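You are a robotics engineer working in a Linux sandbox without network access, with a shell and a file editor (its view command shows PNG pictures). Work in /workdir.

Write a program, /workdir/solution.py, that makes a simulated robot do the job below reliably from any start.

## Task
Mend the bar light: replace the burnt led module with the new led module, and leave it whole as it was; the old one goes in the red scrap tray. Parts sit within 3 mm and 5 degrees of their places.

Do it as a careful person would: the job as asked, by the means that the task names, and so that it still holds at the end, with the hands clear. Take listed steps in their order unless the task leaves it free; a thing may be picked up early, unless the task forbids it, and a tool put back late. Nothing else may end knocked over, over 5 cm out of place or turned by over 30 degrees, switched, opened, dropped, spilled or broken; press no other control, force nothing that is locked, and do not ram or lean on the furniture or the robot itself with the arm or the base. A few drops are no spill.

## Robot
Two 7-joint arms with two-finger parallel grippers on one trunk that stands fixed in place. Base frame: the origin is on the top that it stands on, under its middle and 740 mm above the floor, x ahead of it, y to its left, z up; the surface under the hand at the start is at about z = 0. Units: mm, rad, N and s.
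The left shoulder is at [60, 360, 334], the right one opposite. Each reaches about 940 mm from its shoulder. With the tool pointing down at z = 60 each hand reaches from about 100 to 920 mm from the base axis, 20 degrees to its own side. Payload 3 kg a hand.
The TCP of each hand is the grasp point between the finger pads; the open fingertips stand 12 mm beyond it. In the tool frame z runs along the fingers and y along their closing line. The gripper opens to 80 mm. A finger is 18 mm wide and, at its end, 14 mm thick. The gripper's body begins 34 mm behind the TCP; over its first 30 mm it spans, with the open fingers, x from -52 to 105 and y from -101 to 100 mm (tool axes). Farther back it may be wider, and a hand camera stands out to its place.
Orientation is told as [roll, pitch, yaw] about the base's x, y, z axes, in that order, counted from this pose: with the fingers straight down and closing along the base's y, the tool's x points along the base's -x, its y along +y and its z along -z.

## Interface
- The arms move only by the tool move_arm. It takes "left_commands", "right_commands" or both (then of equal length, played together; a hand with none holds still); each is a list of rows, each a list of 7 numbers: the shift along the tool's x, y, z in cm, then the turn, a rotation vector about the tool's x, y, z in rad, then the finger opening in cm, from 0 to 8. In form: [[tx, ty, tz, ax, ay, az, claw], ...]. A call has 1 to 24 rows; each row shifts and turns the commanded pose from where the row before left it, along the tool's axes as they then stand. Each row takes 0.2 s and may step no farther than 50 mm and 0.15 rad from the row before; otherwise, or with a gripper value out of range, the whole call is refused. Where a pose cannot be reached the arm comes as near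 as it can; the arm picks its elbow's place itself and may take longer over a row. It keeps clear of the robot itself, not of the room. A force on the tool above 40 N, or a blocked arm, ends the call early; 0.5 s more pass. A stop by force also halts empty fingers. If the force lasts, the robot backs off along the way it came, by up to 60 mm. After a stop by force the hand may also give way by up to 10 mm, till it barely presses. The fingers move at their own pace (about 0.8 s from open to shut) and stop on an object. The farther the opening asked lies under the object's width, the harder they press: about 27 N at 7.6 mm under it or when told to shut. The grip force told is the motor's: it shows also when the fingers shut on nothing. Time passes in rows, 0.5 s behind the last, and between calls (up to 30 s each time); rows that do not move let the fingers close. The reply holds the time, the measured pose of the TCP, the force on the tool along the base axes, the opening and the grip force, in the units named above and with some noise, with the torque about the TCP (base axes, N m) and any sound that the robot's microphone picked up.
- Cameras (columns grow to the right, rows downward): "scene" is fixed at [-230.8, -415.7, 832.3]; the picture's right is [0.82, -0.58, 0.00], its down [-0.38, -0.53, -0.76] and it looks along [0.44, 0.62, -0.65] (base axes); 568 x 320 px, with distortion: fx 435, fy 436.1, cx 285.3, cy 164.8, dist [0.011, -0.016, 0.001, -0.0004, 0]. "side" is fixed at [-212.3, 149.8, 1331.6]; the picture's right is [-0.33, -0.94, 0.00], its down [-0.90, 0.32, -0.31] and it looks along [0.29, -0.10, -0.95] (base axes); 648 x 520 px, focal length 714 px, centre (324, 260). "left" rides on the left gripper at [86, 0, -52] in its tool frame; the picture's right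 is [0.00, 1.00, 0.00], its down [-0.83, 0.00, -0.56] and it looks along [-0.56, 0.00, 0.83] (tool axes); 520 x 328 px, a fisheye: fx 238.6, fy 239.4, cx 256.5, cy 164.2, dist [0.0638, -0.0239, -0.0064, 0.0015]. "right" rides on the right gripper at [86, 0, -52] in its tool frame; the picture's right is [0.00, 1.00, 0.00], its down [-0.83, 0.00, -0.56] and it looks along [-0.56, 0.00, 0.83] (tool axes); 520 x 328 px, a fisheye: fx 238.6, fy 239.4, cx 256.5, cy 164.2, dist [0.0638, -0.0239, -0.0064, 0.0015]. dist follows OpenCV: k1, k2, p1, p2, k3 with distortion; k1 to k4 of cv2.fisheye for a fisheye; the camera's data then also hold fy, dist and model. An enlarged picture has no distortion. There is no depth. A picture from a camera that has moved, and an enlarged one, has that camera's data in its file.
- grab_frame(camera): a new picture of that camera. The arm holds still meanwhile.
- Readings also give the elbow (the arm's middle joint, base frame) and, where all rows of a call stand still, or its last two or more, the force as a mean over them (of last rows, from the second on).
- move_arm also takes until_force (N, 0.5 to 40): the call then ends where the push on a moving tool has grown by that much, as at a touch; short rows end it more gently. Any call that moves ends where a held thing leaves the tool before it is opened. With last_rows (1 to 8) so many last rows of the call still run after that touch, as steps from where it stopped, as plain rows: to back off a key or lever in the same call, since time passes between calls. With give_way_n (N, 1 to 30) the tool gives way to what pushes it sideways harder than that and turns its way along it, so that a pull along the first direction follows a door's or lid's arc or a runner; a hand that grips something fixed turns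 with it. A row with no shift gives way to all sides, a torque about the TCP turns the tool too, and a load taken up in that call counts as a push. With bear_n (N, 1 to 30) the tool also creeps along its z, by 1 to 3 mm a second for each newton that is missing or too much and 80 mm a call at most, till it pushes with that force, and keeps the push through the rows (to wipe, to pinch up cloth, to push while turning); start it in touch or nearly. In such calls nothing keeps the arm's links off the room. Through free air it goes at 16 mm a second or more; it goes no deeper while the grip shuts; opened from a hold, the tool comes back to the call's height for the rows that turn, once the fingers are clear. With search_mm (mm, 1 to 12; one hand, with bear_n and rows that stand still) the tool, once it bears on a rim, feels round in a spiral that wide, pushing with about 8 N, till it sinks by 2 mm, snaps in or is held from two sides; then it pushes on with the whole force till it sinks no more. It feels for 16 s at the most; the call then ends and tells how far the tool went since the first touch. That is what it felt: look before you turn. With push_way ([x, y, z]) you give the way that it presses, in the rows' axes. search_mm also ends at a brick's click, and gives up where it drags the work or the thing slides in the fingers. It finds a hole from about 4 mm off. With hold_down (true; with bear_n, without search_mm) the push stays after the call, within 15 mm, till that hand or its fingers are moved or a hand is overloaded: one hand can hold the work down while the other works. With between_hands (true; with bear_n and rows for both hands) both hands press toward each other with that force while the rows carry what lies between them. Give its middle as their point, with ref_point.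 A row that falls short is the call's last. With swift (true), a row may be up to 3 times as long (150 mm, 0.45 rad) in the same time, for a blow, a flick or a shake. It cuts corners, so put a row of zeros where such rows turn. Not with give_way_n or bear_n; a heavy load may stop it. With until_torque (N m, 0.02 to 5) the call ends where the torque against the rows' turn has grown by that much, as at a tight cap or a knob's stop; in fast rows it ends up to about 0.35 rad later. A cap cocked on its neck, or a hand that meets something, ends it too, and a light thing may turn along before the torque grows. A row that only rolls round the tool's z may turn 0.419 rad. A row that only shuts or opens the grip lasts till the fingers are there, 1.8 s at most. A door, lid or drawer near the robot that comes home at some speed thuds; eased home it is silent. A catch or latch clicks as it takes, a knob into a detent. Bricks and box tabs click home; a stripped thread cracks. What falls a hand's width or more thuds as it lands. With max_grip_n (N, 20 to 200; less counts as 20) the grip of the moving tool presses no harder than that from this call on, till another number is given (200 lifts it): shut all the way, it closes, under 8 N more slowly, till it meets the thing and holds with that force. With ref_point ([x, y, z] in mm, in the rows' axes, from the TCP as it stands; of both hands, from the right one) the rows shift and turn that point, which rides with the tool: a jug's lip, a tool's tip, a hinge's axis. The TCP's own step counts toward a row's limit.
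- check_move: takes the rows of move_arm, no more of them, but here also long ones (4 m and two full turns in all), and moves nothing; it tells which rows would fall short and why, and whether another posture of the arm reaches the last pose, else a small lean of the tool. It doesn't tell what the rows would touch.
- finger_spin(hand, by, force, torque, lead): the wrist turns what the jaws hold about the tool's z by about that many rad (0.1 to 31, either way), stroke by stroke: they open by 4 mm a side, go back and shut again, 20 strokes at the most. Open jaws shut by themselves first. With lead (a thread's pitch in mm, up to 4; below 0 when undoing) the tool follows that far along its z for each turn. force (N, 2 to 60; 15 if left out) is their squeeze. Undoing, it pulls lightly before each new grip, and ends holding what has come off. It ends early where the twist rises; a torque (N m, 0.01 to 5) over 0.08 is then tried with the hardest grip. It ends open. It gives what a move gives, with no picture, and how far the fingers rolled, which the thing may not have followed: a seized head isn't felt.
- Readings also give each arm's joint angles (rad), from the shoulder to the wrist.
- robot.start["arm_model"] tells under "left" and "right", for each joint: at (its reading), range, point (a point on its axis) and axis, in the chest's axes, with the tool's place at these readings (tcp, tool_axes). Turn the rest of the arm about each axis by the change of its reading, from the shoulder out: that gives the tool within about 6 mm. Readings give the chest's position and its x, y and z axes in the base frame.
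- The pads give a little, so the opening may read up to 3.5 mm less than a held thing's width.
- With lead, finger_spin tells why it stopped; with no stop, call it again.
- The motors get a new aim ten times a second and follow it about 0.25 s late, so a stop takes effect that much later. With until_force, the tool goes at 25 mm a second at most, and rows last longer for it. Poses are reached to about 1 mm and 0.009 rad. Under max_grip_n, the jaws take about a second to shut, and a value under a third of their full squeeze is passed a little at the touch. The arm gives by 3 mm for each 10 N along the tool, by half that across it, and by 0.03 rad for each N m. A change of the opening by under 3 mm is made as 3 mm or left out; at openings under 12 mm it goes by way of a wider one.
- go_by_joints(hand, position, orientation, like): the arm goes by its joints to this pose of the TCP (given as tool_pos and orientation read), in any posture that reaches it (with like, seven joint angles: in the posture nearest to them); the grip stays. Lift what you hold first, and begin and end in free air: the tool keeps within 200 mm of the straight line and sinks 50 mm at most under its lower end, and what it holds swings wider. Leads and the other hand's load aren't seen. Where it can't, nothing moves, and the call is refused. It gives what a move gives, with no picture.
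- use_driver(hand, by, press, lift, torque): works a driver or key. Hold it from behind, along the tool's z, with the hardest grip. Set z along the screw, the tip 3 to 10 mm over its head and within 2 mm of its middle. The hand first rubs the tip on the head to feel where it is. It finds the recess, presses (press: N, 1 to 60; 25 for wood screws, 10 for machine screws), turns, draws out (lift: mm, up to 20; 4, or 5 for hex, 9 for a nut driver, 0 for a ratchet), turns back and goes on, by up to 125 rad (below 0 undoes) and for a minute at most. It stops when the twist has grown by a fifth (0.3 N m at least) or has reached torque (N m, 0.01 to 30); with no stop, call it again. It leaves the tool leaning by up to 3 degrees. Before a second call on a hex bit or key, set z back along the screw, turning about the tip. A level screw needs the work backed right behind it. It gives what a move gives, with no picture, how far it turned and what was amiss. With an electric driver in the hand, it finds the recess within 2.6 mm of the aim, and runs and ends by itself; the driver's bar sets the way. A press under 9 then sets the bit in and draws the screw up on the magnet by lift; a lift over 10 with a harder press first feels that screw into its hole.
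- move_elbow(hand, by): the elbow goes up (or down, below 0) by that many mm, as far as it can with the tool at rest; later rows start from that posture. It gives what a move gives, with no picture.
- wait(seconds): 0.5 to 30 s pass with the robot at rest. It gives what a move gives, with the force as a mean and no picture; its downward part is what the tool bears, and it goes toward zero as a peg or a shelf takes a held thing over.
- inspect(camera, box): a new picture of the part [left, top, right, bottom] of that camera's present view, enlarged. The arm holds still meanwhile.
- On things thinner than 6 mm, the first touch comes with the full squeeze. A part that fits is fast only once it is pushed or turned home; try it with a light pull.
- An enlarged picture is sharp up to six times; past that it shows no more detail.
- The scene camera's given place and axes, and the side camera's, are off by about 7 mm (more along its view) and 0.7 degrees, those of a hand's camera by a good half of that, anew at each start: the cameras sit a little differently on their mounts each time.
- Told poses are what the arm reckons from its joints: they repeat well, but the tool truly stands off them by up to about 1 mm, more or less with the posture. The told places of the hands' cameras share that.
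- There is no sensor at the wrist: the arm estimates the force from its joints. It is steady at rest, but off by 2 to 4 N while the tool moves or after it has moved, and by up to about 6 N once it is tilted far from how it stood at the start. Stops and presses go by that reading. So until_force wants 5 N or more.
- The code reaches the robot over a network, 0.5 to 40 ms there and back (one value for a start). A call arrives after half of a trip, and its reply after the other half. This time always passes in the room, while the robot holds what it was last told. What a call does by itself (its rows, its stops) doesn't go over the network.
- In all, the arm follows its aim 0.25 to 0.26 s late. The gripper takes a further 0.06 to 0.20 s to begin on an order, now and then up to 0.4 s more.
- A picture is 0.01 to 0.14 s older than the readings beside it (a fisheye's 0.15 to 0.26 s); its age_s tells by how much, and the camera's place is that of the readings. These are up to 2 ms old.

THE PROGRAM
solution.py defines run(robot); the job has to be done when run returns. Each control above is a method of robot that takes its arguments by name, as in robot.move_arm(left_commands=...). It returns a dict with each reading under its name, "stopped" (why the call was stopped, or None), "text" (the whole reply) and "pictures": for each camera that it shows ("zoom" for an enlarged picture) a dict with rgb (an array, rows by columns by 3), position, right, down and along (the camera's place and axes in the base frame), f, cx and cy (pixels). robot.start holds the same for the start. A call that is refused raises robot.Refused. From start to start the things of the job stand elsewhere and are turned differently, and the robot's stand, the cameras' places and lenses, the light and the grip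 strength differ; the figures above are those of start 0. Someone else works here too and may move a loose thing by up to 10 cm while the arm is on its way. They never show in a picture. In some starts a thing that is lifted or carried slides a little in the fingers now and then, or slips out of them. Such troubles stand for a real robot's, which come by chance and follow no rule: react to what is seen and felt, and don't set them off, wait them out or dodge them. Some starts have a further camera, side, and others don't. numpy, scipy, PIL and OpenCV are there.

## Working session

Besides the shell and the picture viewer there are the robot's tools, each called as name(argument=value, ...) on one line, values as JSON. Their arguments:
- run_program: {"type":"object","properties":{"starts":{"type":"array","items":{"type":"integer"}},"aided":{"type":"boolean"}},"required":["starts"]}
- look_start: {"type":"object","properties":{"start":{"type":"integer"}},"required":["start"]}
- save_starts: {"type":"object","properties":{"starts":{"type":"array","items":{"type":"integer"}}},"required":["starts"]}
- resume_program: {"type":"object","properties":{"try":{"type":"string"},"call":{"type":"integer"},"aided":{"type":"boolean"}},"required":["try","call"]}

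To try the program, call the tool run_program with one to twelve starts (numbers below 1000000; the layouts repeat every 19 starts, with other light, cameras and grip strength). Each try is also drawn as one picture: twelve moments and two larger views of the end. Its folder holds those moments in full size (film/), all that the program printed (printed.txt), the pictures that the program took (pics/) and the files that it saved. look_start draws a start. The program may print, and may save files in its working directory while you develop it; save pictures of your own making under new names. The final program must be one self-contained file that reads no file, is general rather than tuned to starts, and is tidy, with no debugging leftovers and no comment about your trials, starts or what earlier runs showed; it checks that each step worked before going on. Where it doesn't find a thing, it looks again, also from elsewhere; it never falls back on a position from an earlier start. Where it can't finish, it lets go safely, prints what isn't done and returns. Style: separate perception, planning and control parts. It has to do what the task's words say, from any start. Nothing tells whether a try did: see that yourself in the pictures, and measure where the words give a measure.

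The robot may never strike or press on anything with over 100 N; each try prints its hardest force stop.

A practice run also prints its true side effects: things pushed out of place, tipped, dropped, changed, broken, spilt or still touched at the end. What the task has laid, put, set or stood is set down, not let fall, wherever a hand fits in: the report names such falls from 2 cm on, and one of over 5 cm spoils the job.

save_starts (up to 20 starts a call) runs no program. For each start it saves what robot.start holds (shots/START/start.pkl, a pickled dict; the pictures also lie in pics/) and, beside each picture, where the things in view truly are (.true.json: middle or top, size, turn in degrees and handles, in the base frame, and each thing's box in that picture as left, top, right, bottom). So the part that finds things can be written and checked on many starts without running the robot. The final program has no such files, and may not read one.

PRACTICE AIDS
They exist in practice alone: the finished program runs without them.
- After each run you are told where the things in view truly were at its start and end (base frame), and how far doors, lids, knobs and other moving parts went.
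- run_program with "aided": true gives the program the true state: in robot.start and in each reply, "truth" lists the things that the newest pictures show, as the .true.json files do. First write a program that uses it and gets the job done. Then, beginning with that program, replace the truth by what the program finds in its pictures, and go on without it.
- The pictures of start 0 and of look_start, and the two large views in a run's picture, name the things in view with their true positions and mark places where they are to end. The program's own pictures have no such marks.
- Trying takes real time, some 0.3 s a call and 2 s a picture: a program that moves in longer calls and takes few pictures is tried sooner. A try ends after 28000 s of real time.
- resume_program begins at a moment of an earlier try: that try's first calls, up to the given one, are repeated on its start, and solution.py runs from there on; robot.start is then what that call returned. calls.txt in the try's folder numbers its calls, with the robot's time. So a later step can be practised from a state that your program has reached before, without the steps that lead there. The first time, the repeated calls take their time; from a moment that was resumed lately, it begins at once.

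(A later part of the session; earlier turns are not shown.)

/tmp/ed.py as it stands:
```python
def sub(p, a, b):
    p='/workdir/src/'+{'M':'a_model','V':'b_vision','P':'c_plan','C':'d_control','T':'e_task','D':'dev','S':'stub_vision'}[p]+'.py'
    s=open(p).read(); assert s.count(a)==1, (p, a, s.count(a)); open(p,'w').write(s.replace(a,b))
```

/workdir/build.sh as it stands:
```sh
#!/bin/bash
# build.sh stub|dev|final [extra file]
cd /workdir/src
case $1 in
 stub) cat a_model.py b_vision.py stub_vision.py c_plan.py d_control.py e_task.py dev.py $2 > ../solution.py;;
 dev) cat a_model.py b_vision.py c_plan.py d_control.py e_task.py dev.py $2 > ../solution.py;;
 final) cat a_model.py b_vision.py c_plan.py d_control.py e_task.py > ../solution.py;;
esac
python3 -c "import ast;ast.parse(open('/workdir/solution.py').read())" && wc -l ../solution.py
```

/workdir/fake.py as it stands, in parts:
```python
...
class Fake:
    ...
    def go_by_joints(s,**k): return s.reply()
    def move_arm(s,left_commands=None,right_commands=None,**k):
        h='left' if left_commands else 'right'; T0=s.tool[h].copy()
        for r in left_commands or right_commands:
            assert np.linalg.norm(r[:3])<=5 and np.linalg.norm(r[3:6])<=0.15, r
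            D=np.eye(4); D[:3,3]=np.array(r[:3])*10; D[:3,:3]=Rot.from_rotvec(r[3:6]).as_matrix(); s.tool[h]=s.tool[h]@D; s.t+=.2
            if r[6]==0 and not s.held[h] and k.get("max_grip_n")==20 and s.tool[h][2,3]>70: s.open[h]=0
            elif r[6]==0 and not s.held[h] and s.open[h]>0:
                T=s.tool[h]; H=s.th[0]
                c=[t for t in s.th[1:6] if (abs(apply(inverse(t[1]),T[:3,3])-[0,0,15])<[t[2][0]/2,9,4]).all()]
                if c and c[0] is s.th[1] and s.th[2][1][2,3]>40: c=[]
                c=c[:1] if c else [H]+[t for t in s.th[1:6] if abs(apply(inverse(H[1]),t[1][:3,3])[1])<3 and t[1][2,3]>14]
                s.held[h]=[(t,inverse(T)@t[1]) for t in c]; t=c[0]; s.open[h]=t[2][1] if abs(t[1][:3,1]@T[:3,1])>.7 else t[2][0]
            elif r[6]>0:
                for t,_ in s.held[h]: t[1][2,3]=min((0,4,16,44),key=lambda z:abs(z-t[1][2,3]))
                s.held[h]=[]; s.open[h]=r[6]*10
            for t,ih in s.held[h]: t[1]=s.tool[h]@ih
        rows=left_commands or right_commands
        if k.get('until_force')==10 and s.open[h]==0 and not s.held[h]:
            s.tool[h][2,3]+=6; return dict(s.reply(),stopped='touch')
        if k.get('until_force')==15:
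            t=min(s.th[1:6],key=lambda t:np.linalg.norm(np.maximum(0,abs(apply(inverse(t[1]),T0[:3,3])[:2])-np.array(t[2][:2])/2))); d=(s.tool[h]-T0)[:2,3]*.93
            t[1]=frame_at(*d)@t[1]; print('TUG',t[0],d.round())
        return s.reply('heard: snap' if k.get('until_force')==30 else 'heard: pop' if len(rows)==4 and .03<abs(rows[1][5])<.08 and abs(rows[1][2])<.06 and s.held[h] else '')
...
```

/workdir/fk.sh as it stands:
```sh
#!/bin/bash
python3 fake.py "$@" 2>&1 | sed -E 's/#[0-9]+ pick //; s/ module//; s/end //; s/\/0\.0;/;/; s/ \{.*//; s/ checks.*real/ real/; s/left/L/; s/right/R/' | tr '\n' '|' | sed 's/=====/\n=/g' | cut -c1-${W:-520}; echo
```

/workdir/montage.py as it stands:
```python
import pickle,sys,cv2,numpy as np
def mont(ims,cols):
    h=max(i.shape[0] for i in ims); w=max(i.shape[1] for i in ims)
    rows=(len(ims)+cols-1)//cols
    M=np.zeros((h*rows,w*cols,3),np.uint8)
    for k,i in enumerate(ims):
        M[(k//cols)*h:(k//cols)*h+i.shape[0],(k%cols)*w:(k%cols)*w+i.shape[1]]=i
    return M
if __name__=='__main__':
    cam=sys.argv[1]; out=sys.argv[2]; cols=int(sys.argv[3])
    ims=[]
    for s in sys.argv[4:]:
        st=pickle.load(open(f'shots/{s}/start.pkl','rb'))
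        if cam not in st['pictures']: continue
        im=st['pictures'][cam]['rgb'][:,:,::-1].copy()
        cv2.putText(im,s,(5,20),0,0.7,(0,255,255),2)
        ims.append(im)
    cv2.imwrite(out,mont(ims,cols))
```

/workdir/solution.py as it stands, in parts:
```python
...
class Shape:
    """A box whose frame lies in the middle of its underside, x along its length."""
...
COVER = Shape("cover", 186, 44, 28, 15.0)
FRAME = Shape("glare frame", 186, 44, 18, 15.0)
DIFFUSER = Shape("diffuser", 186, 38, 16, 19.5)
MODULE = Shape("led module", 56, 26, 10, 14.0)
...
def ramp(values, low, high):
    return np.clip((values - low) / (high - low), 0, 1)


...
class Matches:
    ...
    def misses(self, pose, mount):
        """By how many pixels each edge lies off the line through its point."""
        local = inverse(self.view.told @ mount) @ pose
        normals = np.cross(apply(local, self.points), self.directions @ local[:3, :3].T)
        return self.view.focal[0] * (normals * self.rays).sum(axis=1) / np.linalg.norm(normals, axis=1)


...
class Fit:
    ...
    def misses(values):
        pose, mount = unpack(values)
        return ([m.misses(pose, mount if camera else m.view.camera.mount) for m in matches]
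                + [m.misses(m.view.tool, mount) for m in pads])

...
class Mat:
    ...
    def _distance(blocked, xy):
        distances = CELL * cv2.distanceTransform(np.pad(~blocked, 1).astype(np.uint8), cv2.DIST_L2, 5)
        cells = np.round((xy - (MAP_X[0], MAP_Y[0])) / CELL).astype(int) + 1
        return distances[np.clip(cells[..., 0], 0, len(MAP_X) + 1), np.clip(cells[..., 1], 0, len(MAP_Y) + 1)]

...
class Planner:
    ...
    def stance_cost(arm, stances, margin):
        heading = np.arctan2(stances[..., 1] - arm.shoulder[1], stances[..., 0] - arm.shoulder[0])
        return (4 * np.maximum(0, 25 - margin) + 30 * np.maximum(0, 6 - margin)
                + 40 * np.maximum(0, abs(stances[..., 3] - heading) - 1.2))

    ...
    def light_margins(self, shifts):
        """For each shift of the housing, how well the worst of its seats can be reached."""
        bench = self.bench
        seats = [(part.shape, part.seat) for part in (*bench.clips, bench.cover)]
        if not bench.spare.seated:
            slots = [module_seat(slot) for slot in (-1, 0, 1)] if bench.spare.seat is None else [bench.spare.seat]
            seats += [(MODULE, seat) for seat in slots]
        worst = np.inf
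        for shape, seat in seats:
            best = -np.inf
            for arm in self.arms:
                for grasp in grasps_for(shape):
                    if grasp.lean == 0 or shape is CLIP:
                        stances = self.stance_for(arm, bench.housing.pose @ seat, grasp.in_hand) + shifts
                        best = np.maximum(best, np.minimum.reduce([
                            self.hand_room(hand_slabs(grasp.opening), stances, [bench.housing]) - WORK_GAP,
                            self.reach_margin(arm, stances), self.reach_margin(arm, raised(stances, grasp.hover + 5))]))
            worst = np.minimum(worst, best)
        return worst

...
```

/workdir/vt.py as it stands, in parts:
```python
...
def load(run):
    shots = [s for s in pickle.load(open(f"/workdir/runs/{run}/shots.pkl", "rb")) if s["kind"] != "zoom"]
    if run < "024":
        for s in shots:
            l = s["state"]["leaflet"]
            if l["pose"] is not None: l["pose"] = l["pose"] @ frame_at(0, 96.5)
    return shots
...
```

```bash
cd /workdir && grep -n "DIFFUSER_RISE" src/*.py vt.py | cut -c1-120; for n in 355 496 577 578 1407 2077; do sed -n ${n}p solution.py; done; grep -n "DIFFUSER\b" solution.py | cut -c1-140
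```

```text
src/a_model.py:118:DIFFUSER_RISE = 12.0    # the diffuser's underside over the frame's
            return ramp(-abs(2 * tint - first - last), first - last - 8, first - last + 8) * ramp(strength, least, least + 0.2)
        return np.concatenate([values] + [np.nan_to_num(miss) * m.weights for m, miss in zip(matches + pads, misses(values))])
        run = (slabs[..., 3:5].max(axis=-1) - 0.6 * radius)[..., None] * np.stack([np.cos(heading), np.sin(heading)], axis=-1)
        return self._distance(blocked, np.array([slabs[..., :2] + run * share for share in np.linspace(-1, 1, 7)])).min(axis=0) - radius
                best = np.argmin(np.where(margin > -self.daring, self.stance_cost(arm, stances, margin) + 8 * awkwardness, np.inf))
        in_the_way = [] if bench.cover.seated and bench.spare.seated else bench.clips + [bench.cover] * (not bench.spare.seated)
106:DIFFUSER = Shape("diffuser", 186, 38, 16, 19.5)
629:            return [box_patch("white", DIFFUSER.length, DIFFUSER.width, COVER.height, COVER.height - FRAME.height)]
668:            boxes = [(0, 0, FRAME.length, FRAME.width, FRAME.height), (0, 0, DIFFUSER.length, DIFFUSER.width, COVER.height)]
```

```bash
cd /workdir && cat > /tmp/p.py <<'EOF'
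exec(open('/tmp/ed.py').read())
sub('M','''DIFFUSER_RISE = 12.0    # the diffuser's underside over the frame's
''','')
sub('M','''FRAME = Shape("glare frame", 186, 44, 18, 15.0)
DIFFUSER = Shape("diffuser", 186, 38, 16, 19.5)''','''FRAME = Shape("glare frame", 186, 44, 18)
DIFFUSER = Shape("diffuser", 186, 38, 16)''')
sub('V','''            return ramp(-abs(2 * tint - first - last), first - last - 8, first - last + 8) * ramp(strength, least, least + 0.2)
''','''            within = ramp(-abs(2 * tint - first - last), first - last - 8, first - last + 8)
            return within * ramp(strength, least, least + 0.2)
''')
sub('V','''        return np.concatenate([values] + [np.nan_to_num(miss) * m.weights for m, miss in zip(matches + pads, misses(values))])
''','''        weighted = [np.nan_to_num(miss) * m.weights for m, miss in zip(matches + pads, misses(values))]
        return np.concatenate([values] + weighted)
''')
sub('V','''        run = (slabs[..., 3:5].max(axis=-1) - 0.6 * radius)[..., None] * np.stack([np.cos(heading), np.sin(heading)], axis=-1)
        return self._distance(blocked, np.array([slabs[..., :2] + run * share for share in np.linspace(-1, 1, 7)])).min(axis=0) - radius
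''','''        half_run = slabs[..., 3:5].max(axis=-1) - 0.6 * radius
        to_end = half_run[..., None] * np.stack([np.cos(heading), np.sin(heading)], axis=-1)
        discs = np.array([slabs[..., :2] + to_end * share for share in np.linspace(-1, 1, 7)])
        return self._distance(blocked, discs).min(axis=0) - radius
''')
sub('P','''                best = np.argmin(np.where(margin > -self.daring, self.stance_cost(arm, stances, margin) + 8 * awkwardness, np.inf))
''','''                cost = self.stance_cost(arm, stances, margin) + 8 * awkwardness
                best = np.argmin(np.where(margin > -self.daring, cost, np.inf))
''')
sub('T','''        in_the_way = [] if bench.cover.seated and bench.spare.seated else bench.clips + [bench.cover] * (not bench.spare.seated)
''','''        if not bench.spare.seated:
            in_the_way = [*bench.clips, bench.cover]
        else:
            in_the_way = [] if bench.cover.seated else bench.clips
''')
EOF
python3 /tmp/p.py; W=200 ./fk.sh 0 13 | sed 's/ clip g0//g'; ./build.sh final; cp solution.py final_v1.py
```

```text
= 0|L/0.0; aside|R/0.0; aside|R cover g-18/3.1; aside|slot 0|L burnt g0/0.0; scrap|R new g0/3.1; seat|R cover g-18/3.1; seat|L/0.0; seat|R/0.0; seat|UNDONE: []|calls 24
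= 13|L/0.0; aside|R/0.0; aside|R cover g-18/3.1; aside|slot 0|L burnt g0/0.0; scrap|R new g0/1.6; aside*|R new g0/3.1; seat|R cover g-18/3.1; seat|L/0.0; seat|R/0.0; se

2193 ../solution.py
```

run_program(starts=[100,101,102,103,104,105,106,107,108,109])

```text
start 100: the program ran to its end; ended at 340 s after 249 calls; force stops 0; side effects: none; picture: runs/042_start100/film.png
truly, at the start (base frame, mm): bar light housing middle [209.0, -60.0, 26.0], turned -83.0 degrees; led module middle [241.0, 233.0, 17.0], turned -51.0 degrees; glare frame middle [209.0, -60.0, 25.0], turned -83.0 degrees; opal diffuser middle [209.0, -60.0, 36.0], turned -83.0 degrees; end clip middle [197.0, 42.0, 52.0], turned -83.0 degrees; end clip middle [222.0, -163.0, 52.0], turned -83.0 degrees; scrap top [230.0, -290.0, 4.0], turned -90.0 degrees; leaflet middle [427.0, 25.0, 133.0], turned -94.0 degrees; price list book middle [500.0, -410.0, 8.0], turned -94.0 degrees; black antistatic tote middle [500.0, 440.0, 28.0], turned -91.0 degrees; red scrap tray middle [230.0, -290.0, 15.0], turned -90.0 degrees; module rest middle [241.0, 233.0, 6.0], turned 39.0 degrees
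truly, at the end (base frame, mm): bar light housing middle [208.0, -58.0, 26.0], turned -83.0 degrees; led module middle [208.0, -58.0, 21.0], turned -82.0 degrees; glare frame middle [208.0, -58.0, 25.0], turned -82.0 degrees; opal diffuser middle [208.0, -59.0, 36.0], turned -82.0 degrees; end clip middle [195.0, 44.0, 52.0], turned -83.0 degrees; end clip middle [221.0, -160.0, 52.0], turned -83.0 degrees; scrap top [230.0, -290.0, 4.0], turned -90.0 degrees; cream tape roll middle [300.0, -700.0, 24.0], turned -90.0 degrees; boxed spare lens middle [140.0, -825.0, 20.0], turned -84.0 degrees; boxed suction cups middle [220.0, -940.0, 17.0], turned -87.0 degrees; black antistatic tote middle [500.0, -780.0, 28.0], turned -85.0 degrees; price list book middle [500.0, 810.0, 8.0], turned -96.0 degrees
The bar light is mended.

start 101: the program ran to its end; ended at 406 s after 315 calls; force stops 0; side effects: none; picture: runs/042_start101/film.png
truly, at the start (base frame, mm): bar light housing middle [159.0, 179.0, 26.0], turned -136.0 degrees; led module middle [281.0, 372.0, 17.0], turned -65.0 degrees; glare frame middle [159.0, 179.0, 25.0], turned -136.0 degrees; opal diffuser middle [159.0, 179.0, 36.0], turned -136.0 degrees; end clip middle [232.0, 251.0, 52.0], turned -136.0 degrees; end clip middle [85.0, 107.0, 52.0], turned -136.0 degrees; scrap top [225.0, -39.0, 4.0], turned 137.0 degrees; leaflet middle [456.0, 48.0, 133.0], turned -88.0 degrees; black antistatic tote middle [500.0, 540.0, 28.0], turned -91.0 degrees; module rest middle [281.0, 372.0, 6.0], turned 25.0 degrees
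truly, at the end (base frame, mm): bar light housing middle [172.0, 169.0, 26.0], turned -136.0 degrees; led module middle [172.0, 169.0, 21.0], turned -136.0 degrees; glare frame middle [172.0, 169.0, 25.0], turned -136.0 degrees; opal diffuser middle [172.0, 169.0, 36.0], turned -136.0 degrees; end clip middle [246.0, 241.0, 52.0], turned -136.0 degrees; end clip middle [99.0, 97.0, 52.0], turned -135.0 degrees; burnt led module middle [225.0, -39.0, 9.0], turned -133.0 degrees; scrap top [225.0, -39.0, 4.0], turned 137.0 degrees; boxed suction cups middle [220.0, -840.0, 17.0], turned -87.0 degrees; cream tape roll middle [300.0, -600.0, 24.0], turned -90.0 degrees; boxed spare lens middle [140.0, -725.0, 20.0], turned -84.0 degrees; boxed test probes middle [125.0, -845.0, 13.0], turned -95.0 degrees; black antistatic tote middle [500.0, -680.0, 28.0], turned -85.0 degrees
Setback: the cover slipped out of the fingers
Setback: the cover slipped out of the fingers
Setback: the cover slipped out of the fingers
The bar light is mended.

start 102: the program ran to its end; ended at 330 s after 237 calls; force stops 0; side effects: none; picture: runs/042_start102/film.png
truly, at the start (base frame, mm): bar light housing middle [199.0, -102.0, 26.0], turned -107.0 degrees; led module middle [124.0, 148.0, 17.0], turned -118.0 degrees; glare frame middle [199.0, -102.0, 25.0], turned -107.0 degrees; opal diffuser middle [199.0, -102.0, 36.0], turned -107.0 degrees; end clip middle [229.0, -3.0, 52.0], turned -107.0 degrees; end clip middle [170.0, -200.0, 52.0], turned -107.0 degrees; scrap top [230.0, -390.0, 4.0], turned -90.0 degrees; leaflet middle [466.0, 0.0, 133.0], turned -98.0 degrees; price list book middle [500.0, -510.0, 8.0], turned -94.0 degrees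; red scrap tray middle [230.0, -390.0, 15.0], turned -90.0 degrees; cream tape roll middle [300.0, -800.0, 24.0], turned -90.0 degrees; black antistatic tote middle [500.0, 340.0, 28.0], turned -91.0 degrees
truly, at the end (base frame, mm): bar light housing middle [198.0, -103.0, 26.0], turned -107.0 degrees; led module middle [198.0, -103.0, 21.0], turned -106.0 degrees; glare frame middle [198.0, -104.0, 25.0], turned -107.0 degrees; opal diffuser middle [198.0, -104.0, 36.0], turned -107.0 degrees; end clip middle [228.0, -4.0, 52.0], turned -106.0 degrees; end clip middle [169.0, -202.0, 52.0], turned -106.0 degrees; burnt led module middle [240.0, -397.0, 9.0], turned 180.0 degrees; scrap top [230.0, -390.0, 4.0], turned -90.0 degrees; cream tape roll middle [300.0, -800.0, 24.0], turned -90.0 degrees; boxed spare lens middle [140.0, -925.0, 20.0], turned -84.0 degrees; black antistatic tote middle [500.0, -880.0, 28.0], turned -85.0 degrees
The bar light is mended.

start 103: the program ran to its end; ended at 335 s after 250 calls; force stops 0; side effects: none; picture: runs/042_start103/film.png
truly, at the start (base frame, mm): bar light housing middle [142.0, 20.0, 26.0], turned -59.0 degrees; led module middle [270.0, 117.0, 17.0], turned -73.0 degrees; glare frame middle [142.0, 20.0, 25.0], turned -59.0 degrees; opal diffuser middle [142.0, 20.0, 36.0], turned -59.0 degrees; end clip middle [88.0, 108.0, 52.0], turned -59.0 degrees; end clip middle [195.0, -68.0, 52.0], turned -59.0 degrees; scrap top [230.0, -290.0, 4.0], turned -90.0 degrees; leaflet middle [447.0, -16.0, 133.0], turned -95.0 degrees; black antistatic tote middle [500.0, 440.0, 28.0], turned -91.0 degrees; module rest middle [270.0, 117.0, 6.0], turned 17.0 degrees; price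 list book middle [500.0, -410.0, 8.0], turned -94.0 degrees; red scrap tray middle [230.0, -290.0, 15.0], turned -90.0 degrees
truly, at the end (base frame, mm): bar light housing middle [162.0, 29.0, 26.0], turned -59.0 degrees; led module middle [131.0, 80.0, 21.0], turned -59.0 degrees; led module middle [162.0, 28.0, 21.0], turned -58.0 degrees; led module middle [193.0, -23.0, 21.0], turned -59.0 degrees; glare frame middle [162.0, 29.0, 25.0], turned -58.0 degrees; opal diffuser middle [162.0, 29.0, 36.0], turned -58.0 degrees; end clip middle [108.0, 116.0, 52.0], turned -58.0 degrees; end clip middle [215.0, -59.0, 52.0], turned -59.0 degrees; burnt led module middle [231.0, -281.0, 9.0], turned -150.0 degrees; scrap top [230.0, -290.0, 4.0], turned -90.0 degrees; cream tape roll middle [300.0, -700.0, 24.0], turned -90.0 degrees; boxed spare lens middle [140.0, -825.0, 20.0], turned -84.0 degrees; boxed suction cups middle [220.0, -940.0, 17.0], turned -87.0 degrees; black antistatic tote middle [500.0, -780.0, 28.0], turned -85.0 degrees
The bar light is mended.

start 104: the program ran to its end; ended at 357 s after 270 calls; force stops 0; side effects: none; picture: runs/042_start104/film.png
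truly, at the start (base frame, mm): bar light housing middle [125.0, 126.0, 26.0], turned -95.0 degrees; led module middle [241.0, 245.0, 17.0], turned -120.0 degrees; glare frame middle [125.0, 126.0, 25.0], turned -95.0 degrees; opal diffuser middle [125.0, 126.0, 36.0], turned -95.0 degrees; end clip middle [135.0, 228.0, 52.0], turned -95.0 degrees; end clip middle [115.0, 23.0, 52.0], turned -95.0 degrees; scrap top [230.0, -190.0, 4.0], turned -90.0 degrees; leaflet middle [473.0, 84.0, 133.0], turned -101.0 degrees; black antistatic tote middle [500.0, 540.0, 28.0], turned -91.0 degrees; module rest middle [241.0, 245.0, 6.0], turned -30.0 degrees
truly, at the end (base frame, mm): bar light housing middle [152.0, 126.0, 26.0], turned -95.0 degrees; led module middle [152.0, 127.0, 21.0], turned -95.0 degrees; glare frame middle [153.0, 126.0, 25.0], turned -95.0 degrees; opal diffuser middle [153.0, 126.0, 36.0], turned -95.0 degrees; end clip middle [161.0, 229.0, 52.0], turned -95.0 degrees; end clip middle [143.0, 24.0, 52.0], turned -95.0 degrees; burnt led module middle [229.0, -191.0, 9.0], turned -179.0 degrees; scrap top [230.0, -190.0, 4.0], turned -90.0 degrees; boxed suction cups middle [220.0, -840.0, 17.0], turned -87.0 degrees; cream tape roll middle [300.0, -600.0, 24.0], turned -90.0 degrees; boxed spare lens middle [140.0, -725.0, 20.0], turned -84.0 degrees; boxed test probes middle [125.0, -845.0, 13.0], turned -95.0 degrees; black antistatic tote middle [500.0, -680.0, 28.0], turned -85.0 degrees
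The bar light is mended.

start 105: the program ran to its end; ended at 346 s after 257 calls; force stops 0; side effects: none; picture: runs/042_start105/film.png
truly, at the start (base frame, mm): bar light housing middle [154.0, 13.0, 26.0], turned -106.0 degrees; led module middle [97.0, 228.0, 17.0], turned -53.0 degrees; glare frame middle [154.0, 13.0, 25.0], turned -106.0 degrees; opal diffuser middle [154.0, 13.0, 36.0], turned -106.0 degrees; end clip middle [182.0, 112.0, 52.0], turned -106.0 degrees; end clip middle [126.0, -86.0, 52.0], turned -106.0 degrees; scrap top [230.0, -240.0, 4.0], turned -90.0 degrees; black antistatic tote middle [500.0, 490.0, 28.0], turned -91.0 degrees; leaflet middle [486.0, 5.0, 133.0], turned -92.0 degrees; price list book middle [500.0, -360.0, 8.0], turned -94.0 degrees
truly, at the end (base frame, mm): bar light housing middle [156.0, 12.0, 26.0], turned -107.0 degrees; led module middle [155.0, 11.0, 21.0], turned -107.0 degrees; glare frame middle [156.0, 12.0, 25.0], turned -107.0 degrees; opal diffuser middle [156.0, 12.0, 36.0], turned -107.0 degrees; end clip middle [185.0, 110.0, 52.0], turned -106.0 degrees; end clip middle [126.0, -87.0, 52.0], turned -107.0 degrees; burnt led module middle [229.0, -241.0, 9.0], turned 0.0 degrees; scrap top [230.0, -240.0, 4.0], turned -90.0 degrees; cream tape roll middle [300.0, -650.0, 24.0], turned -90.0 degrees; boxed suction cups middle [220.0, -890.0, 17.0], turned -87.0 degrees; boxed spare lens middle [140.0, -775.0, 20.0], turned -84.0 degrees; black antistatic tote middle [500.0, -730.0, 28.0], turned -85.0 degrees; boxed test probes middle [125.0, -895.0, 13.0], turned -95.0 degrees
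The bar light is mended.

start 106: the program ran to its end; ended at 331 s after 245 calls; force stops 0; side effects: none; picture: runs/042_start106/film.png
truly, at the start (base frame, mm): bar light housing middle [194.0, -51.0, 26.0], turned -159.0 degrees; led module middle [269.0, 101.0, 17.0], turned -98.0 degrees; glare frame middle [194.0, -51.0, 25.0], turned -159.0 degrees; opal diffuser middle [194.0, -51.0, 36.0], turned -159.0 degrees; end clip middle [290.0, -14.0, 52.0], turned -159.0 degrees; end clip middle [98.0, -88.0, 52.0], turned -159.0 degrees; scrap top [230.0, -340.0, 4.0], turned -90.0 degrees; leaflet middle [458.0, 23.0, 133.0], turned -94.0 degrees; price list book middle [500.0, -460.0, 8.0], turned -94.0 degrees; red scrap tray middle [230.0, -340.0, 15.0], turned -90.0 degrees; module rest middle [269.0, 101.0, 6.0], turned -8.0 degrees; black antistatic tote middle [500.0, 390.0, 28.0], turned -91.0 degrees
truly, at the end (base frame, mm): bar light housing middle [194.0, -51.0, 26.0], turned -159.0 degrees; led module middle [194.0, -52.0, 21.0], turned -159.0 degrees; glare frame middle [194.0, -52.0, 25.0], turned -159.0 degrees; opal diffuser middle [194.0, -51.0, 36.0], turned -159.0 degrees; end clip middle [290.0, -14.0, 52.0], turned -159.0 degrees; end clip middle [98.0, -88.0, 52.0], turned -159.0 degrees; burnt led module middle [237.0, -339.0, 9.0], turned -180.0 degrees; scrap top [230.0, -340.0, 4.0], turned -90.0 degrees; cream tape roll middle [300.0, -750.0, 24.0], turned -90.0 degrees; boxed spare lens middle [140.0, -875.0, 20.0], turned -84.0 degrees; black antistatic tote middle [500.0, -830.0, 28.0], turned -85.0 degrees; price list book middle [500.0, 760.0, 8.0], turned -96.0 degrees
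The bar light is mended.

start 107: the program ran to its end; ended at 386 s after 285 calls; force stops 0; side effects: none; picture: runs/042_start107/film.png
truly, at the start (base frame, mm): bar light housing middle [293.0, 253.0, 26.0], turned -88.0 degrees; led module middle [126.0, 129.0, 17.0], turned -72.0 degrees; glare frame middle [293.0, 253.0, 25.0], turned -88.0 degrees; opal diffuser middle [293.0, 253.0, 36.0], turned -88.0 degrees; end clip middle [290.0, 356.0, 52.0], turned -88.0 degrees; end clip middle [297.0, 150.0, 52.0], turned -88.0 degrees; scrap top [189.0, -175.0, 4.0], turned 88.0 degrees; leaflet middle [479.0, -6.0, 133.0], turned -93.0 degrees; black antistatic tote middle [500.0, 440.0, 28.0], turned -91.0 degrees
truly, at the end (base frame, mm): bar light housing middle [294.0, 256.0, 26.0], turned -88.0 degrees; led module middle [294.0, 256.0, 21.0], turned -88.0 degrees; led module middle [296.0, 196.0, 21.0], turned -88.0 degrees; glare frame middle [294.0, 257.0, 25.0], turned -88.0 degrees; opal diffuser middle [294.0, 256.0, 36.0], turned -88.0 degrees; end clip middle [290.0, 359.0, 52.0], turned -88.0 degrees; end clip middle [298.0, 153.0, 52.0], turned -88.0 degrees; burnt led module middle [188.0, -176.0, 9.0], turned 178.0 degrees; scrap top [189.0, -175.0, 4.0], turned 88.0 degrees; cream tape roll middle [300.0, -700.0, 24.0], turned -90.0 degrees; boxed spare lens middle [140.0, -825.0, 20.0], turned -84.0 degrees; boxed suction cups middle [220.0, -940.0, 17.0], turned -87.0 degrees; black antistatic tote middle [500.0, -780.0, 28.0], turned -85.0 degrees; price list book middle [500.0, 810.0, 8.0], turned -96.0 degrees
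Setback: the end clip was not where it had been
The bar light is mended.

start 108: the program ran to its end; ended at 437 s after 314 calls; force stops 0; side effects: none; picture: runs/042_start108/film.png
truly, at the start (base frame, mm): bar light housing middle [152.0, -48.0, 26.0], turned -109.0 degrees; led module middle [214.0, 252.0, 17.0], turned -82.0 degrees; glare frame middle [152.0, -48.0, 25.0], turned -109.0 degrees; opal diffuser middle [152.0, -48.0, 36.0], turned -109.0 degrees; end clip middle [186.0, 49.0, 52.0], turned -109.0 degrees; end clip middle [119.0, -145.0, 52.0], turned -109.0 degrees; scrap top [230.0, -290.0, 4.0], turned -90.0 degrees; leaflet middle [379.0, 101.0, 133.0], turned -90.0 degrees; price list book middle [500.0, -410.0, 8.0], turned -94.0 degrees; red scrap tray middle [230.0, -290.0, 15.0], turned -90.0 degrees; black antistatic tote middle [500.0, 440.0, 28.0], turned -91.0 degrees
truly, at the end (base frame, mm): bar light housing middle [153.0, -48.0, 26.0], turned -109.0 degrees; led module middle [153.0, -48.0, 21.0], turned -109.0 degrees; glare frame middle [153.0, -49.0, 25.0], turned -110.0 degrees; opal diffuser middle [153.0, -48.0, 36.0], turned -109.0 degrees; end clip middle [186.0, 49.0, 52.0], turned -109.0 degrees; end clip middle [119.0, -145.0, 52.0], turned -109.0 degrees; burnt led module middle [232.0, -282.0, 9.0], turned -150.0 degrees; scrap top [230.0, -290.0, 4.0], turned -90.0 degrees; cream tape roll middle [300.0, -700.0, 24.0], turned -90.0 degrees; boxed spare lens middle [140.0, -825.0, 20.0], turned -84.0 degrees; boxed suction cups middle [220.0, -940.0, 17.0], turned -87.0 degrees; black antistatic tote middle [500.0, -780.0, 28.0], turned -85.0 degrees; price list book middle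 [500.0, 810.0, 8.0], turned -96.0 degrees
Setback: the end clip slipped out of the fingers
Setback: the end clip slipped out of the fingers
The bar light is mended.

start 109: the program ran to its end; ended at 394 s after 273 calls; force stops 0; side effects: none; picture: runs/042_start109/film.png
truly, at the start (base frame, mm): bar light housing middle [133.0, 63.0, 26.0], turned -80.0 degrees; led module middle [243.0, 159.0, 17.0], turned -80.0 degrees; glare frame middle [133.0, 63.0, 25.0], turned -80.0 degrees; opal diffuser middle [133.0, 63.0, 36.0], turned -80.0 degrees; end clip middle [115.0, 164.0, 52.0], turned -80.0 degrees; end clip middle [150.0, -39.0, 52.0], turned -80.0 degrees; scrap top [163.0, -197.0, 4.0], turned -53.0 degrees; leaflet middle [439.0, 41.0, 133.0], turned -76.0 degrees; black antistatic tote middle [500.0, 390.0, 28.0], turned -91.0 degrees; price list book middle [500.0, 760.0, 8.0], turned -96.0 degrees
truly, at the end (base frame, mm): bar light housing middle [133.0, 62.0, 26.0], turned -81.0 degrees; led module middle [133.0, 62.0, 21.0], turned -81.0 degrees; glare frame middle [134.0, 61.0, 25.0], turned -81.0 degrees; opal diffuser middle [133.0, 61.0, 36.0], turned -81.0 degrees; end clip middle [116.0, 163.0, 52.0], turned -80.0 degrees; end clip middle [149.0, -40.0, 52.0], turned -81.0 degrees; burnt led module middle [163.0, -197.0, 9.0], turned -143.0 degrees; scrap top [163.0, -197.0, 4.0], turned -53.0 degrees; cream tape roll middle [300.0, -750.0, 24.0], turned -90.0 degrees; boxed spare lens middle [140.0, -875.0, 20.0], turned -84.0 degrees; black antistatic tote middle [500.0, -830.0, 28.0], turned -85.0 degrees
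The bar light is mended.
```

```bash
cd /workdir; ls runs/042_start100 runs/042_start100/film; ls runs/042_start100/pics | grep png | tr '\n' ' '; cat mm.py
```

```text
runs/042_start100:
calls.txt
film
film.png
pics
printed.txt
solution.py

runs/042_start100/film:
00_0s.png
01_19s.png
02_48s.png
03_69s.png
04_85s.png
05_110s.png
06_136s.png
07_170s.png
08_200s.png
09_238s.png
10_299s.png
11_340s.png
000_left.png 000_right.png 000_scene.png 000_side.png 011_right.png 014_right.png 018_right.png 021_right.png 025_right.png 028_right.png 039_left.png 042_left.png 046_left.png 049_left.png 053_left.png 056_left.png 061_left.png 071_left.png 075_left.png 082_left.png 086_left.png 095_left.png 099_left.png 106_left.png 117_right.png 125_right.png 129_right.png 135_right.png 139_right.png 151_left.png 159_left.png 162_left.png 169_left.png 181_right.png 188_right.png 192_right.png 198_right.png 202_right.png 210_right.png 214_right.png 220_right.png 231_left.png 239_left.png 242_left.png 246_left.png 257_left.png 260_left.png 268_left.png 271_left.png 280_left.png import sys,cv2
from montage import mont
out=sys.argv[1]; cols=int(sys.argv[2]); sc=float(sys.argv[3])
ims=[]
for f in sys.argv[4:]:
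    im=cv2.imread(f)
    if sc!=1: im=cv2.resize(im,None,fx=sc,fy=sc,interpolation=cv2.INTER_CUBIC if sc>1 else cv2.INTER_AREA)
    cv2.putText(im,f.split('/')[-1][:-4],(3,14),0,0.45,(0,255,255),1)
    ims.append(im)
cv2.imwrite(out,mont(ims,cols))
```

View /workdir/runs/042_start100/film.png

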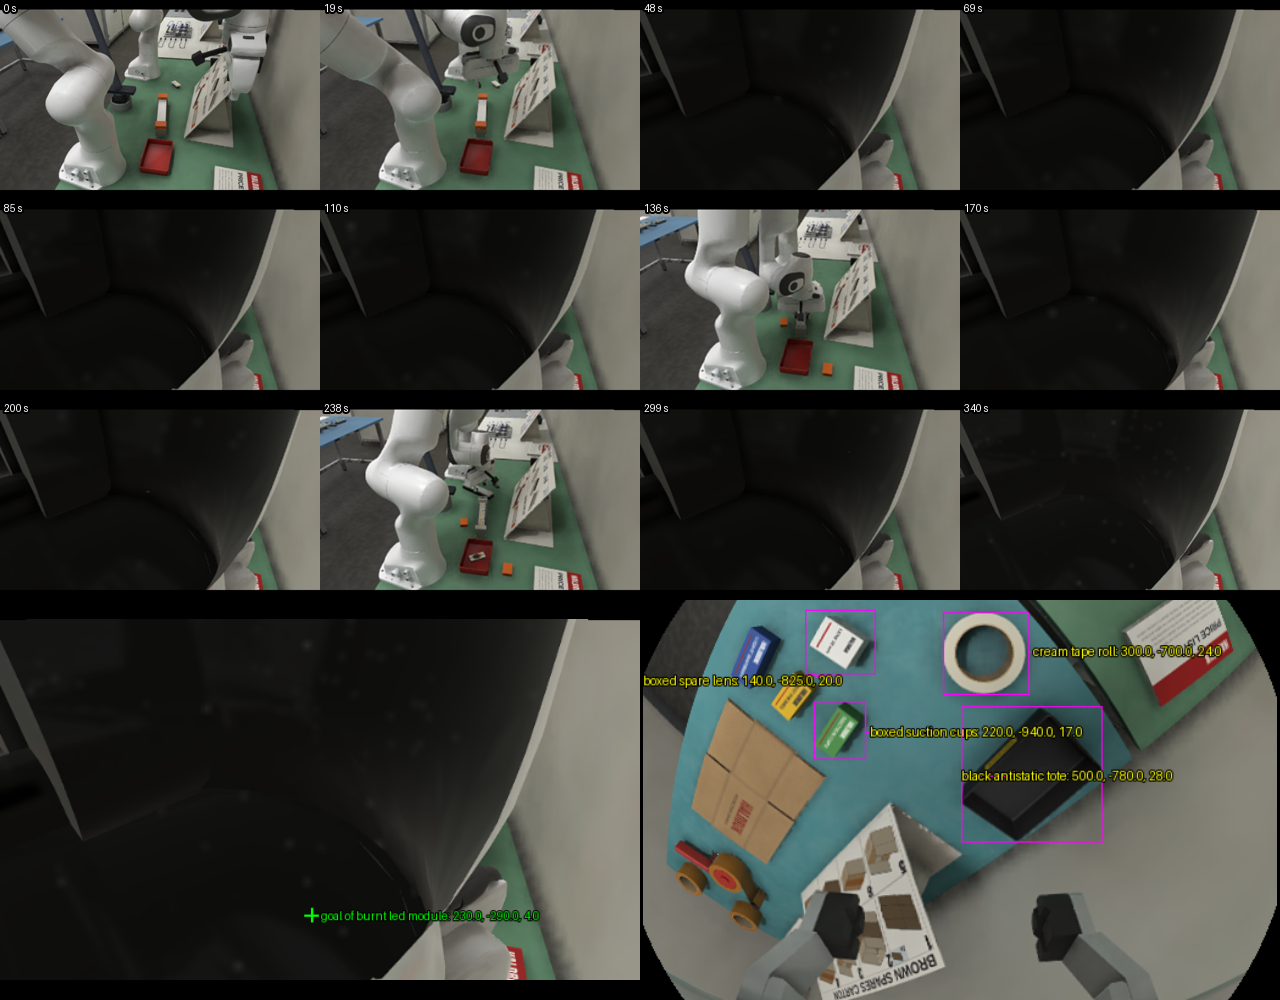

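```bash
cd /workdir && python3 - <<'EOF'
import json,glob,pickle,numpy as np
for d in sorted(glob.glob('runs/042_start*'))+sorted(glob.glob('runs/03[13]_start*'))+['shots/%d'%i for i in range(19)]:
    out=[]
    for c in ('scene','side'):
        f=glob.glob(d+f'/pics/000_{c}.json')
        if f: out.append(np.round(json.load(open(f[0]))['position']).astype(int).tolist())
    print(d.split('/')[-1].replace('start',''),*out,end=' | ')
s=pickle.load(open('shots/0/start.pkl','rb')); print(); print(s['arm_model']['right']); print(s.keys())
EOF
```

```text
042_100 [333, -787, 596] [-72, -81, 964] | 042_101 [-110, 29, 879] [216, 110, 990] | 042_102 [265, 884, 907] [-56, 72, 1038] | 042_103 [447, 649, 664] [-191, 104, 1361] | 042_104 [-232, -267, 838] [270, 58, 1070] | 042_105 [308, -681, 756] [-83, 163, 1057] | 042_106 [-153, 370, 731] [202, -56, 1021] | 042_107 [-249, -320, 820] [135, 175, 1082] | 042_108 [-91, 12, 889] [-23, -224, 963] | 042_109 [-244, 354, 937] [339, 74, 1096] | 031_21 [291, 871, 642] [-50, 109, 1053] | 031_24 [-54, -24, 962] [356, -435, 1291] | 031_25 [406, -330, 816] [-52, 107, 1002] | 031_26 [227, 610, 712] [-148, -130, 1041] | 031_31 [-153, -341, 864] [364, 314, 1060] | 031_36 [518, 547, 712] [-37, 44, 990] | 031_38 [361, -610, 822] [-59, -121, 1004] | 031_41 [494, 614, 715] [-30, -232, 1068] | 031_47 [-215, -262, 891] [294, 115, 1103] | 031_56 [-133, -301, 918] [406, 42, 1065] | 033_44 [446, -436, 681] [-76, 92, 952] | 033_59 [-173, -275, 928] [-184, 122, 1389] | 033_60 [307, -658, 750] [-22, -184, 987] | 033_61 [-263, -314, 795] [273, -167, 1028] | 033_62 [-98, -17, 884] [-75, -94, 1332] | 033_64 [-132, 286, 909] [282, -251, 1079] | 033_65 [-99, -11, 882] [348, 64, 1094] | 033_66 [-197, -333, 779] [123, 212, 1360] | 033_68 [182, 557, 647] [-39, -198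, 946] | 033_70 [350, -793, 651] [-616, -846, 611] | 033_73 [-562, -485, 993] [-93, -32, 1040] | 033_74 [-263, 362, 765] [-63, -175, 978] | 0 [-231, -416, 832] [-212, 150, 1332] | 1 [301, -970, 656] [-92, 71, 1065] | 2 [-101, -10, 880] [24, 10, 1023] | 3 [334, 662, 694] [-18, -164, 1012] | 4 [-256, -430, 782] [151, 230, 1094] | 5 [-105, 369, 822] [311, -87, 1019] | 6 [-104, 18, 880] [245, 174, 1025] | 7 [-107, -21, 878] [314, -106, 1086] | 8 [465, 686, 732] [-102, 76, 1065] | 9 [-236, -400, 764] [46, 103, 1059] | 10 [358, -640, 808] [-116, 131, 1027] | 11 [-106, -20, 879] [333, -177, 1030] | 12 [394, -517, 736] [-73, 254, 972] | 13 [-539, -739, 781] [28, 77, 980] | 14 [-393, 393, 712] [-52, -72, 995] | 15 [-173, -332, 819] [237, 49, 1068] | 16 [-183, -419, 822] [179, 74, 1102] | 17 [397, -714, 757] [-56, 186, 1029] | 18 [-340, -281, 758] [-218, 122, 1348] | 
{'at': [0.48922, -0.27105, 0.15464, 2.59513, 0.05655, 0.81455, 0.5997], 'range': [[-2.86234, 2.86234], [-1.72788, 1.72788], [-2.86234, 2.86234], [0.10472, 3.03687], [-2.86234, 2.86234], [-0.57596, 3.12414], [-3.64774, 2.07694]], 'point': [[60.0, -360.0, 0.0], [60.0, -360.0, 0.0], [-14.7, -399.8, 304.5], [48.7, -351.6, 326.3], [323.4, -158.2, 122.9], [323.4, -158.2, 122.9], [396.1, -108.5, 16.0]], 'axis': [[0.0, 0.0, 1.0], [-0.47, 0.8827, 0.0], [-0.2363, -0.1258, 0.9635], [-0.5954, 0.8024, -0.0412], [0.6009, 0.4106, -0.6858], [-0.5643, 0.8255, -0.0001], [0.0005, 0.0002, -1.0]], 'slides': [False, False, False, False, False, False, False], 'tcp': [396.2, -108.5, -84.0], 'tool_axes': [[-1.0, 0.0, -0.0004], [0.0, 1.0, 0.0002], [0.0005, 0.0002, -1.0]]}
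dict_keys(['stopped', 'text', 't', 'left_tool_pos', 'left_orientation', 'left_ft_force', 'left_torque', 'left_opening', 'left_grasp_force', 'left_joint angles', 'left_elbow', 'right_tool_pos', 'right_orientation', 'right_ft_force', 'right_torque', 'right_opening', 'right_grasp_force', 'right_joint angles', 'right_elbow', 'chest position', 'chest axes', 'pictures', 'arm_model'])
```

```bash
cd /workdir && ./build.sh dev
```

```text
2273 ../solution.py
```

run_program(starts=[101,108], aided=true)

```text
start 101: the program ran to its end; ended at 371 s after 266 calls; force stops 0; side effects: none; picture: runs/043_start101/film.png
truly, at the start (base frame, mm): bar light housing middle [159.0, 179.0, 26.0], turned -136.0 degrees; led module middle [281.0, 372.0, 17.0], turned -65.0 degrees; glare frame middle [159.0, 179.0, 25.0], turned -136.0 degrees; opal diffuser middle [159.0, 179.0, 36.0], turned -136.0 degrees; end clip middle [232.0, 251.0, 52.0], turned -136.0 degrees; end clip middle [85.0, 107.0, 52.0], turned -136.0 degrees; scrap top [225.0, -39.0, 4.0], turned 137.0 degrees; leaflet middle [456.0, 48.0, 133.0], turned -88.0 degrees; black antistatic tote middle [500.0, 540.0, 28.0], turned -91.0 degrees; module rest middle [281.0, 372.0, 6.0], turned 25.0 degrees
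truly, at the end (base frame, mm): bar light housing middle [171.0, 165.0, 26.0], turned -137.0 degrees; led module middle [171.0, 165.0, 21.0], turned -137.0 degrees; glare frame middle [171.0, 165.0, 25.0], turned -137.0 degrees; opal diffuser middle [171.0, 166.0, 36.0], turned -137.0 degrees; end clip middle [246.0, 235.0, 52.0], turned -137.0 degrees; end clip middle [96.0, 94.0, 52.0], turned -137.0 degrees; burnt led module middle [225.0, -39.0, 9.0], turned -133.0 degrees; scrap top [225.0, -39.0, 4.0], turned 137.0 degrees; boxed suction cups middle [220.0, -840.0, 17.0], turned -87.0 degrees; cream tape roll middle [300.0, -600.0, 24.0], turned -90.0 degrees; boxed spare lens middle [140.0, -725.0, 20.0], turned -84.0 degrees; boxed test probes middle [125.0, -845.0, 13.0], turned -95.0 degrees; black antistatic tote middle [500.0, -680.0, 28.0], turned -85.0 degrees
#66 pick right end clip g0/0.0/0.0; aside
#88 pick right end clip g0/0.0/0.0; aside
#108 pick right cover g-18/3.1/-0.15; aside
#132 pick right burnt module g0/3.1/0.0; scrap
#153 pick right new module g0/3.1/0.0; seat
  #172 STOP place/set_down/feel/feel_in: stopped in row 2 (right hand): it sank and bears again, or is held from two sides; the com
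  #172 feel_in [-1.5 -1.4 -5.7]
#175 pick right cover g-18/3.1/-0.15; seat
#200 pick right end clip g0/0.0/0.0; seat
#222 pick right end clip g0/0.0/0.0; seat
  #245 feel_in [-0.9  0.3 -0.3]
Once more: the end clip came to rest too high
seat
UNDONE: []
calls 266 checks 48 failed 0 pics 51 t 370.6 real 447 cpu 20

start 108: the program ran to its end; ended at 392 s after 279 calls; force stops 0; side effects: none; picture: runs/043_start108/film.png
truly, at the start (base frame, mm): bar light housing middle [152.0, -48.0, 26.0], turned -109.0 degrees; led module middle [214.0, 252.0, 17.0], turned -82.0 degrees; glare frame middle [152.0, -48.0, 25.0], turned -109.0 degrees; opal diffuser middle [152.0, -48.0, 36.0], turned -109.0 degrees; end clip middle [186.0, 49.0, 52.0], turned -109.0 degrees; end clip middle [119.0, -145.0, 52.0], turned -109.0 degrees; scrap top [230.0, -290.0, 4.0], turned -90.0 degrees; leaflet middle [379.0, 101.0, 133.0], turned -90.0 degrees; price list book middle [500.0, -410.0, 8.0], turned -94.0 degrees; red scrap tray middle [230.0, -290.0, 15.0], turned -90.0 degrees; black antistatic tote middle [500.0, 440.0, 28.0], turned -91.0 degrees
truly, at the end (base frame, mm): bar light housing middle [154.0, -49.0, 26.0], turned -109.0 degrees; led module middle [154.0, -49.0, 21.0], turned -109.0 degrees; glare frame middle [155.0, -49.0, 25.0], turned -109.0 degrees; opal diffuser middle [154.0, -49.0, 36.0], turned -109.0 degrees; end clip middle [187.0, 49.0, 52.0], turned -108.0 degrees; end clip middle [121.0, -146.0, 52.0], turned -109.0 degrees; burnt led module middle [231.0, -282.0, 9.0], turned -150.0 degrees; scrap top [230.0, -290.0, 4.0], turned -90.0 degrees; cream tape roll middle [300.0, -700.0, 24.0], turned -90.0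 degrees; boxed spare lens middle [140.0, -825.0, 20.0], turned -84.0 degrees; boxed suction cups middle [220.0, -940.0, 17.0], turned -87.0 degrees; black antistatic tote middle [500.0, -780.0, 28.0], turned -85.0 degrees; price list book middle [500.0, 810.0, 8.0], turned -96.0 degrees
#47 pick left end clip g0/0.0/0.0; aside
#68 pick right end clip g0/0.0/0.0; aside
#94 pick right cover g-18/3.1/0.0; aside
#117 pick left burnt module g0/0.0/0.0; scrap
#141 pick right new module g0/1.6/0.0; aside*
#168 pick right new module g0/3.1/0.0; seat
#189 pick right cover g-18/3.1/0.0; seat
#212 pick left end clip g0/0.0/0.0; seat
#244 pick right end clip g0/0.0/0.0; seat
UNDONE: []
calls 279 checks 51 failed 0 pics 51 t 392.1 real 341 cpu 22
```

```bash
cd /workdir && ls runs/042_start101/pics | grep png | tr '\n' ' '; echo; ls runs/042_start108/pics | grep png | tr '\n' ' '; echo; python3 - <<'EOF'
import json,glob
for r in ('101','108'):
    print(r, ' '.join('%s:%s'%(f.split('/')[-1][:5],[round(x) for x in json.load(open(f))['position']]) for f in sorted(glob.glob(f'runs/042_start{r}/pics/*[tT].json'))[14:]).replace(', ',','))
EOF
```

```text
000_left.png 000_right.png 000_scene.png 000_side.png 010_right.png 014_right.png 017_right.png 021_right.png 024_right.png 029_right.png 040_left.png 043_left.png 047_left.png 050_left.png 053_left.png 057_left.png 069_right.png 079_right.png 084_right.png 093_right.png 098_right.png 105_right.png 109_right.png 117_right.png 120_right.png 127_right.png 132_right.png 140_right.png 145_right.png 152_right.png 156_right.png 162_right.png 170_right.png 173_right.png 180_right.png 184_right.png 192_right.png 195_right.png 202_right.png 207_right.png 215_right.png 224_right.png 227_right.png 230_right.png 243_right.png 246_right.png 249_right.png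 257_right.png 265_right.png 268_right.png 271_right.png 279_right.png 283_right.png 292_right.png 295_right.png 303_right.png 306_right.png 310_right.png 319_right.png 324_right.png 332_right.png 335_right.png 338_right.png 348_right.png 
000_left.png 000_right.png 000_scene.png 000_side.png 010_right.png 013_right.png 017_right.png 020_right.png 024_right.png 027_right.png 038_left.png 041_left.png 045_left.png 048_left.png 052_left.png 055_left.png 060_left.png 070_left.png 074_left.png 081_left.png 092_right.png 101_right.png 105_right.png 112_right.png 115_right.png 123_right.png 128_right.png 135_right.png 139_right.png 148_left.png 156_left.png 159_left.png 166_left.png 179_right.png 186_right.png 190_right.png 196_right.png 201_right.png 208_right.png 213_right.png 219_right.png 223_right.png 232_right.png 237_right.png 243_right.png 252_left.png 266_left.png 269_left.png 272_left.png 280_left.png 283_left.png 293_left.png 302_right.png 310_right.png 319_right.png 322_right.png 326_right.png 333_right.png 336_right.png 346_right.png 
101 069_r:[86,106,122] 079_r:[99,96,123] 084_r:[161,155,138] 093_r:[161,154,136] 098_r:[321,47,92] 105_r:[320,46,93] 109_r:[184,177,136] 117_r:[185,178,137] 120_r:[221,47,91] 127_r:[220,48,90] 132_r:[251,245,109] 140_r:[250,242,113] 145_r:[413,-232,83] 152_r:[413,-233,94] 156_r:[277,135,183] 162_r:[112,105,108] 170_r:[110,106,108] 173_r:[168,-103,97] 180_r:[167,-103,96] 184_r:[318,294,104] 192_r:[319,294,104] 195_r:[109,105,107] 202_r:[109,106,107] 207_r:[416,-233,93] 215_r:[416,-232,81] 224_r:[424,-189,224] 227_r:[471,-247,183] 230_r:[420,-234,93] 243_r:[485,-243,223] 246_r:[470,-240,184] 249_r:[417,-226,93] 257_r:[417,-226,81] 265_r:[424,-182,224] 268_r:[470,-241,183] 271_r:[417,-225,93] 279_r:[418,-225,82] 283_r:[300,196,123] 292_r:[254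,246,103] 295_r:[321,48,93] 303_r:[320,48,92] 306_r:[146,142,136] 310_r:[160,155,159] 319_r:[160,157,136] 324_r:[220,49,93] 332_r:[221,48,93] 335_r:[198,194,137] 338_r:[184,179,158] 348_r:[185,180,135]
108 060_l:[147,-64,135] 070_l:[147,-64,135] 074_l:[127,-98,91] 081_l:[126,-97,90] 092_r:[158,-32,136] 101_r:[158,-32,136] 105_r:[115,71,91] 112_r:[116,73,90] 115_r:[119,-146,121] 123_r:[119,-145,134] 128_r:[391,-343,95] 135_r:[391,-344,107] 139_r:[231,-124,184] 148_l:[182,33,106] 156_l:[180,34,106] 159_l:[306,-239,95] 166_l:[306,-239,95] 179_r:[129,239,105] 186_r:[129,241,105] 190_r:[6,74,95] 196_r:[6,73,94] 201_r:[112,12,92] 208_r:[111,12,92] 213_r:[125,-130,109] 219_r:[126,-129,109] 223_r:[390,-345,106] 232_r:[391,-345,94] 237_r:[185,-169,135] 243_r:[119,-147,123] 252_l:[126,-97,89] 266_l:[95,-89,222] 269_l:[180,-17,182] 272_l:[124,-109,90] 280_l:[123,-110,91] 283_l:[142,-81,134] 293_l:[147,-64,134] 302_r:[116,73,92] 310_r:[117,72,92] 319_r:[168,-21,224] 322_r:[250,24,184] 326_r:[203,191,76] 333_r:[204,191,75] 336_r:[209,120,119] 346_r:[218,138,118]
```

```bash
cd /workdir && P=runs/042_start101/pics; Q=runs/042_start108/pics; python3 mm.py v/a.png 4 0.75 $P/215_right.png $P/224_right.png $P/230_right.png $P/243_right.png $P/257_right.png $P/265_right.png $P/279_right.png $P/283_right.png $Q/252_left.png $Q/266_left.png $Q/310_right.png $Q/319_right.png; sed -n '207,245p' runs/042_start101/calls.txt | tr '\n' ';' | sed 's/ s / /g; s/move_arm/m/g'
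```

```text
207 275.4 check_move;208 276.3 m;209 276.4 check_move;210 277.9 m;211 278.0 grab_frame;212 278.7 check_move;213 280.0 m;214 280.1 grab_frame;215 280.3 check_move;216 282.1 m;217 282.1 grab_frame;218 283.1 m;219 287.1 m;220 288.8 m;221 289.8 m;222 291.1 m;223 292.4 m;224 292.5 grab_frame;225 292.9 check_move;226 294.0 m;227 294.9 m;228 295.0 check_move;229 295.7 m;230 295.8 check_move;231 297.3 m;232 297.3 grab_frame;233 298.1 check_move;234 299.4 m;235 299.4 grab_frame;236 299.7 check_move;237 301.4 m;238 301.5 grab_frame;239 302.5 m;240 306.4 m;241 308.2 m;242 309.1 m;243 310.5 m;244 311.8 m;245 311.8 grab_frame;
```

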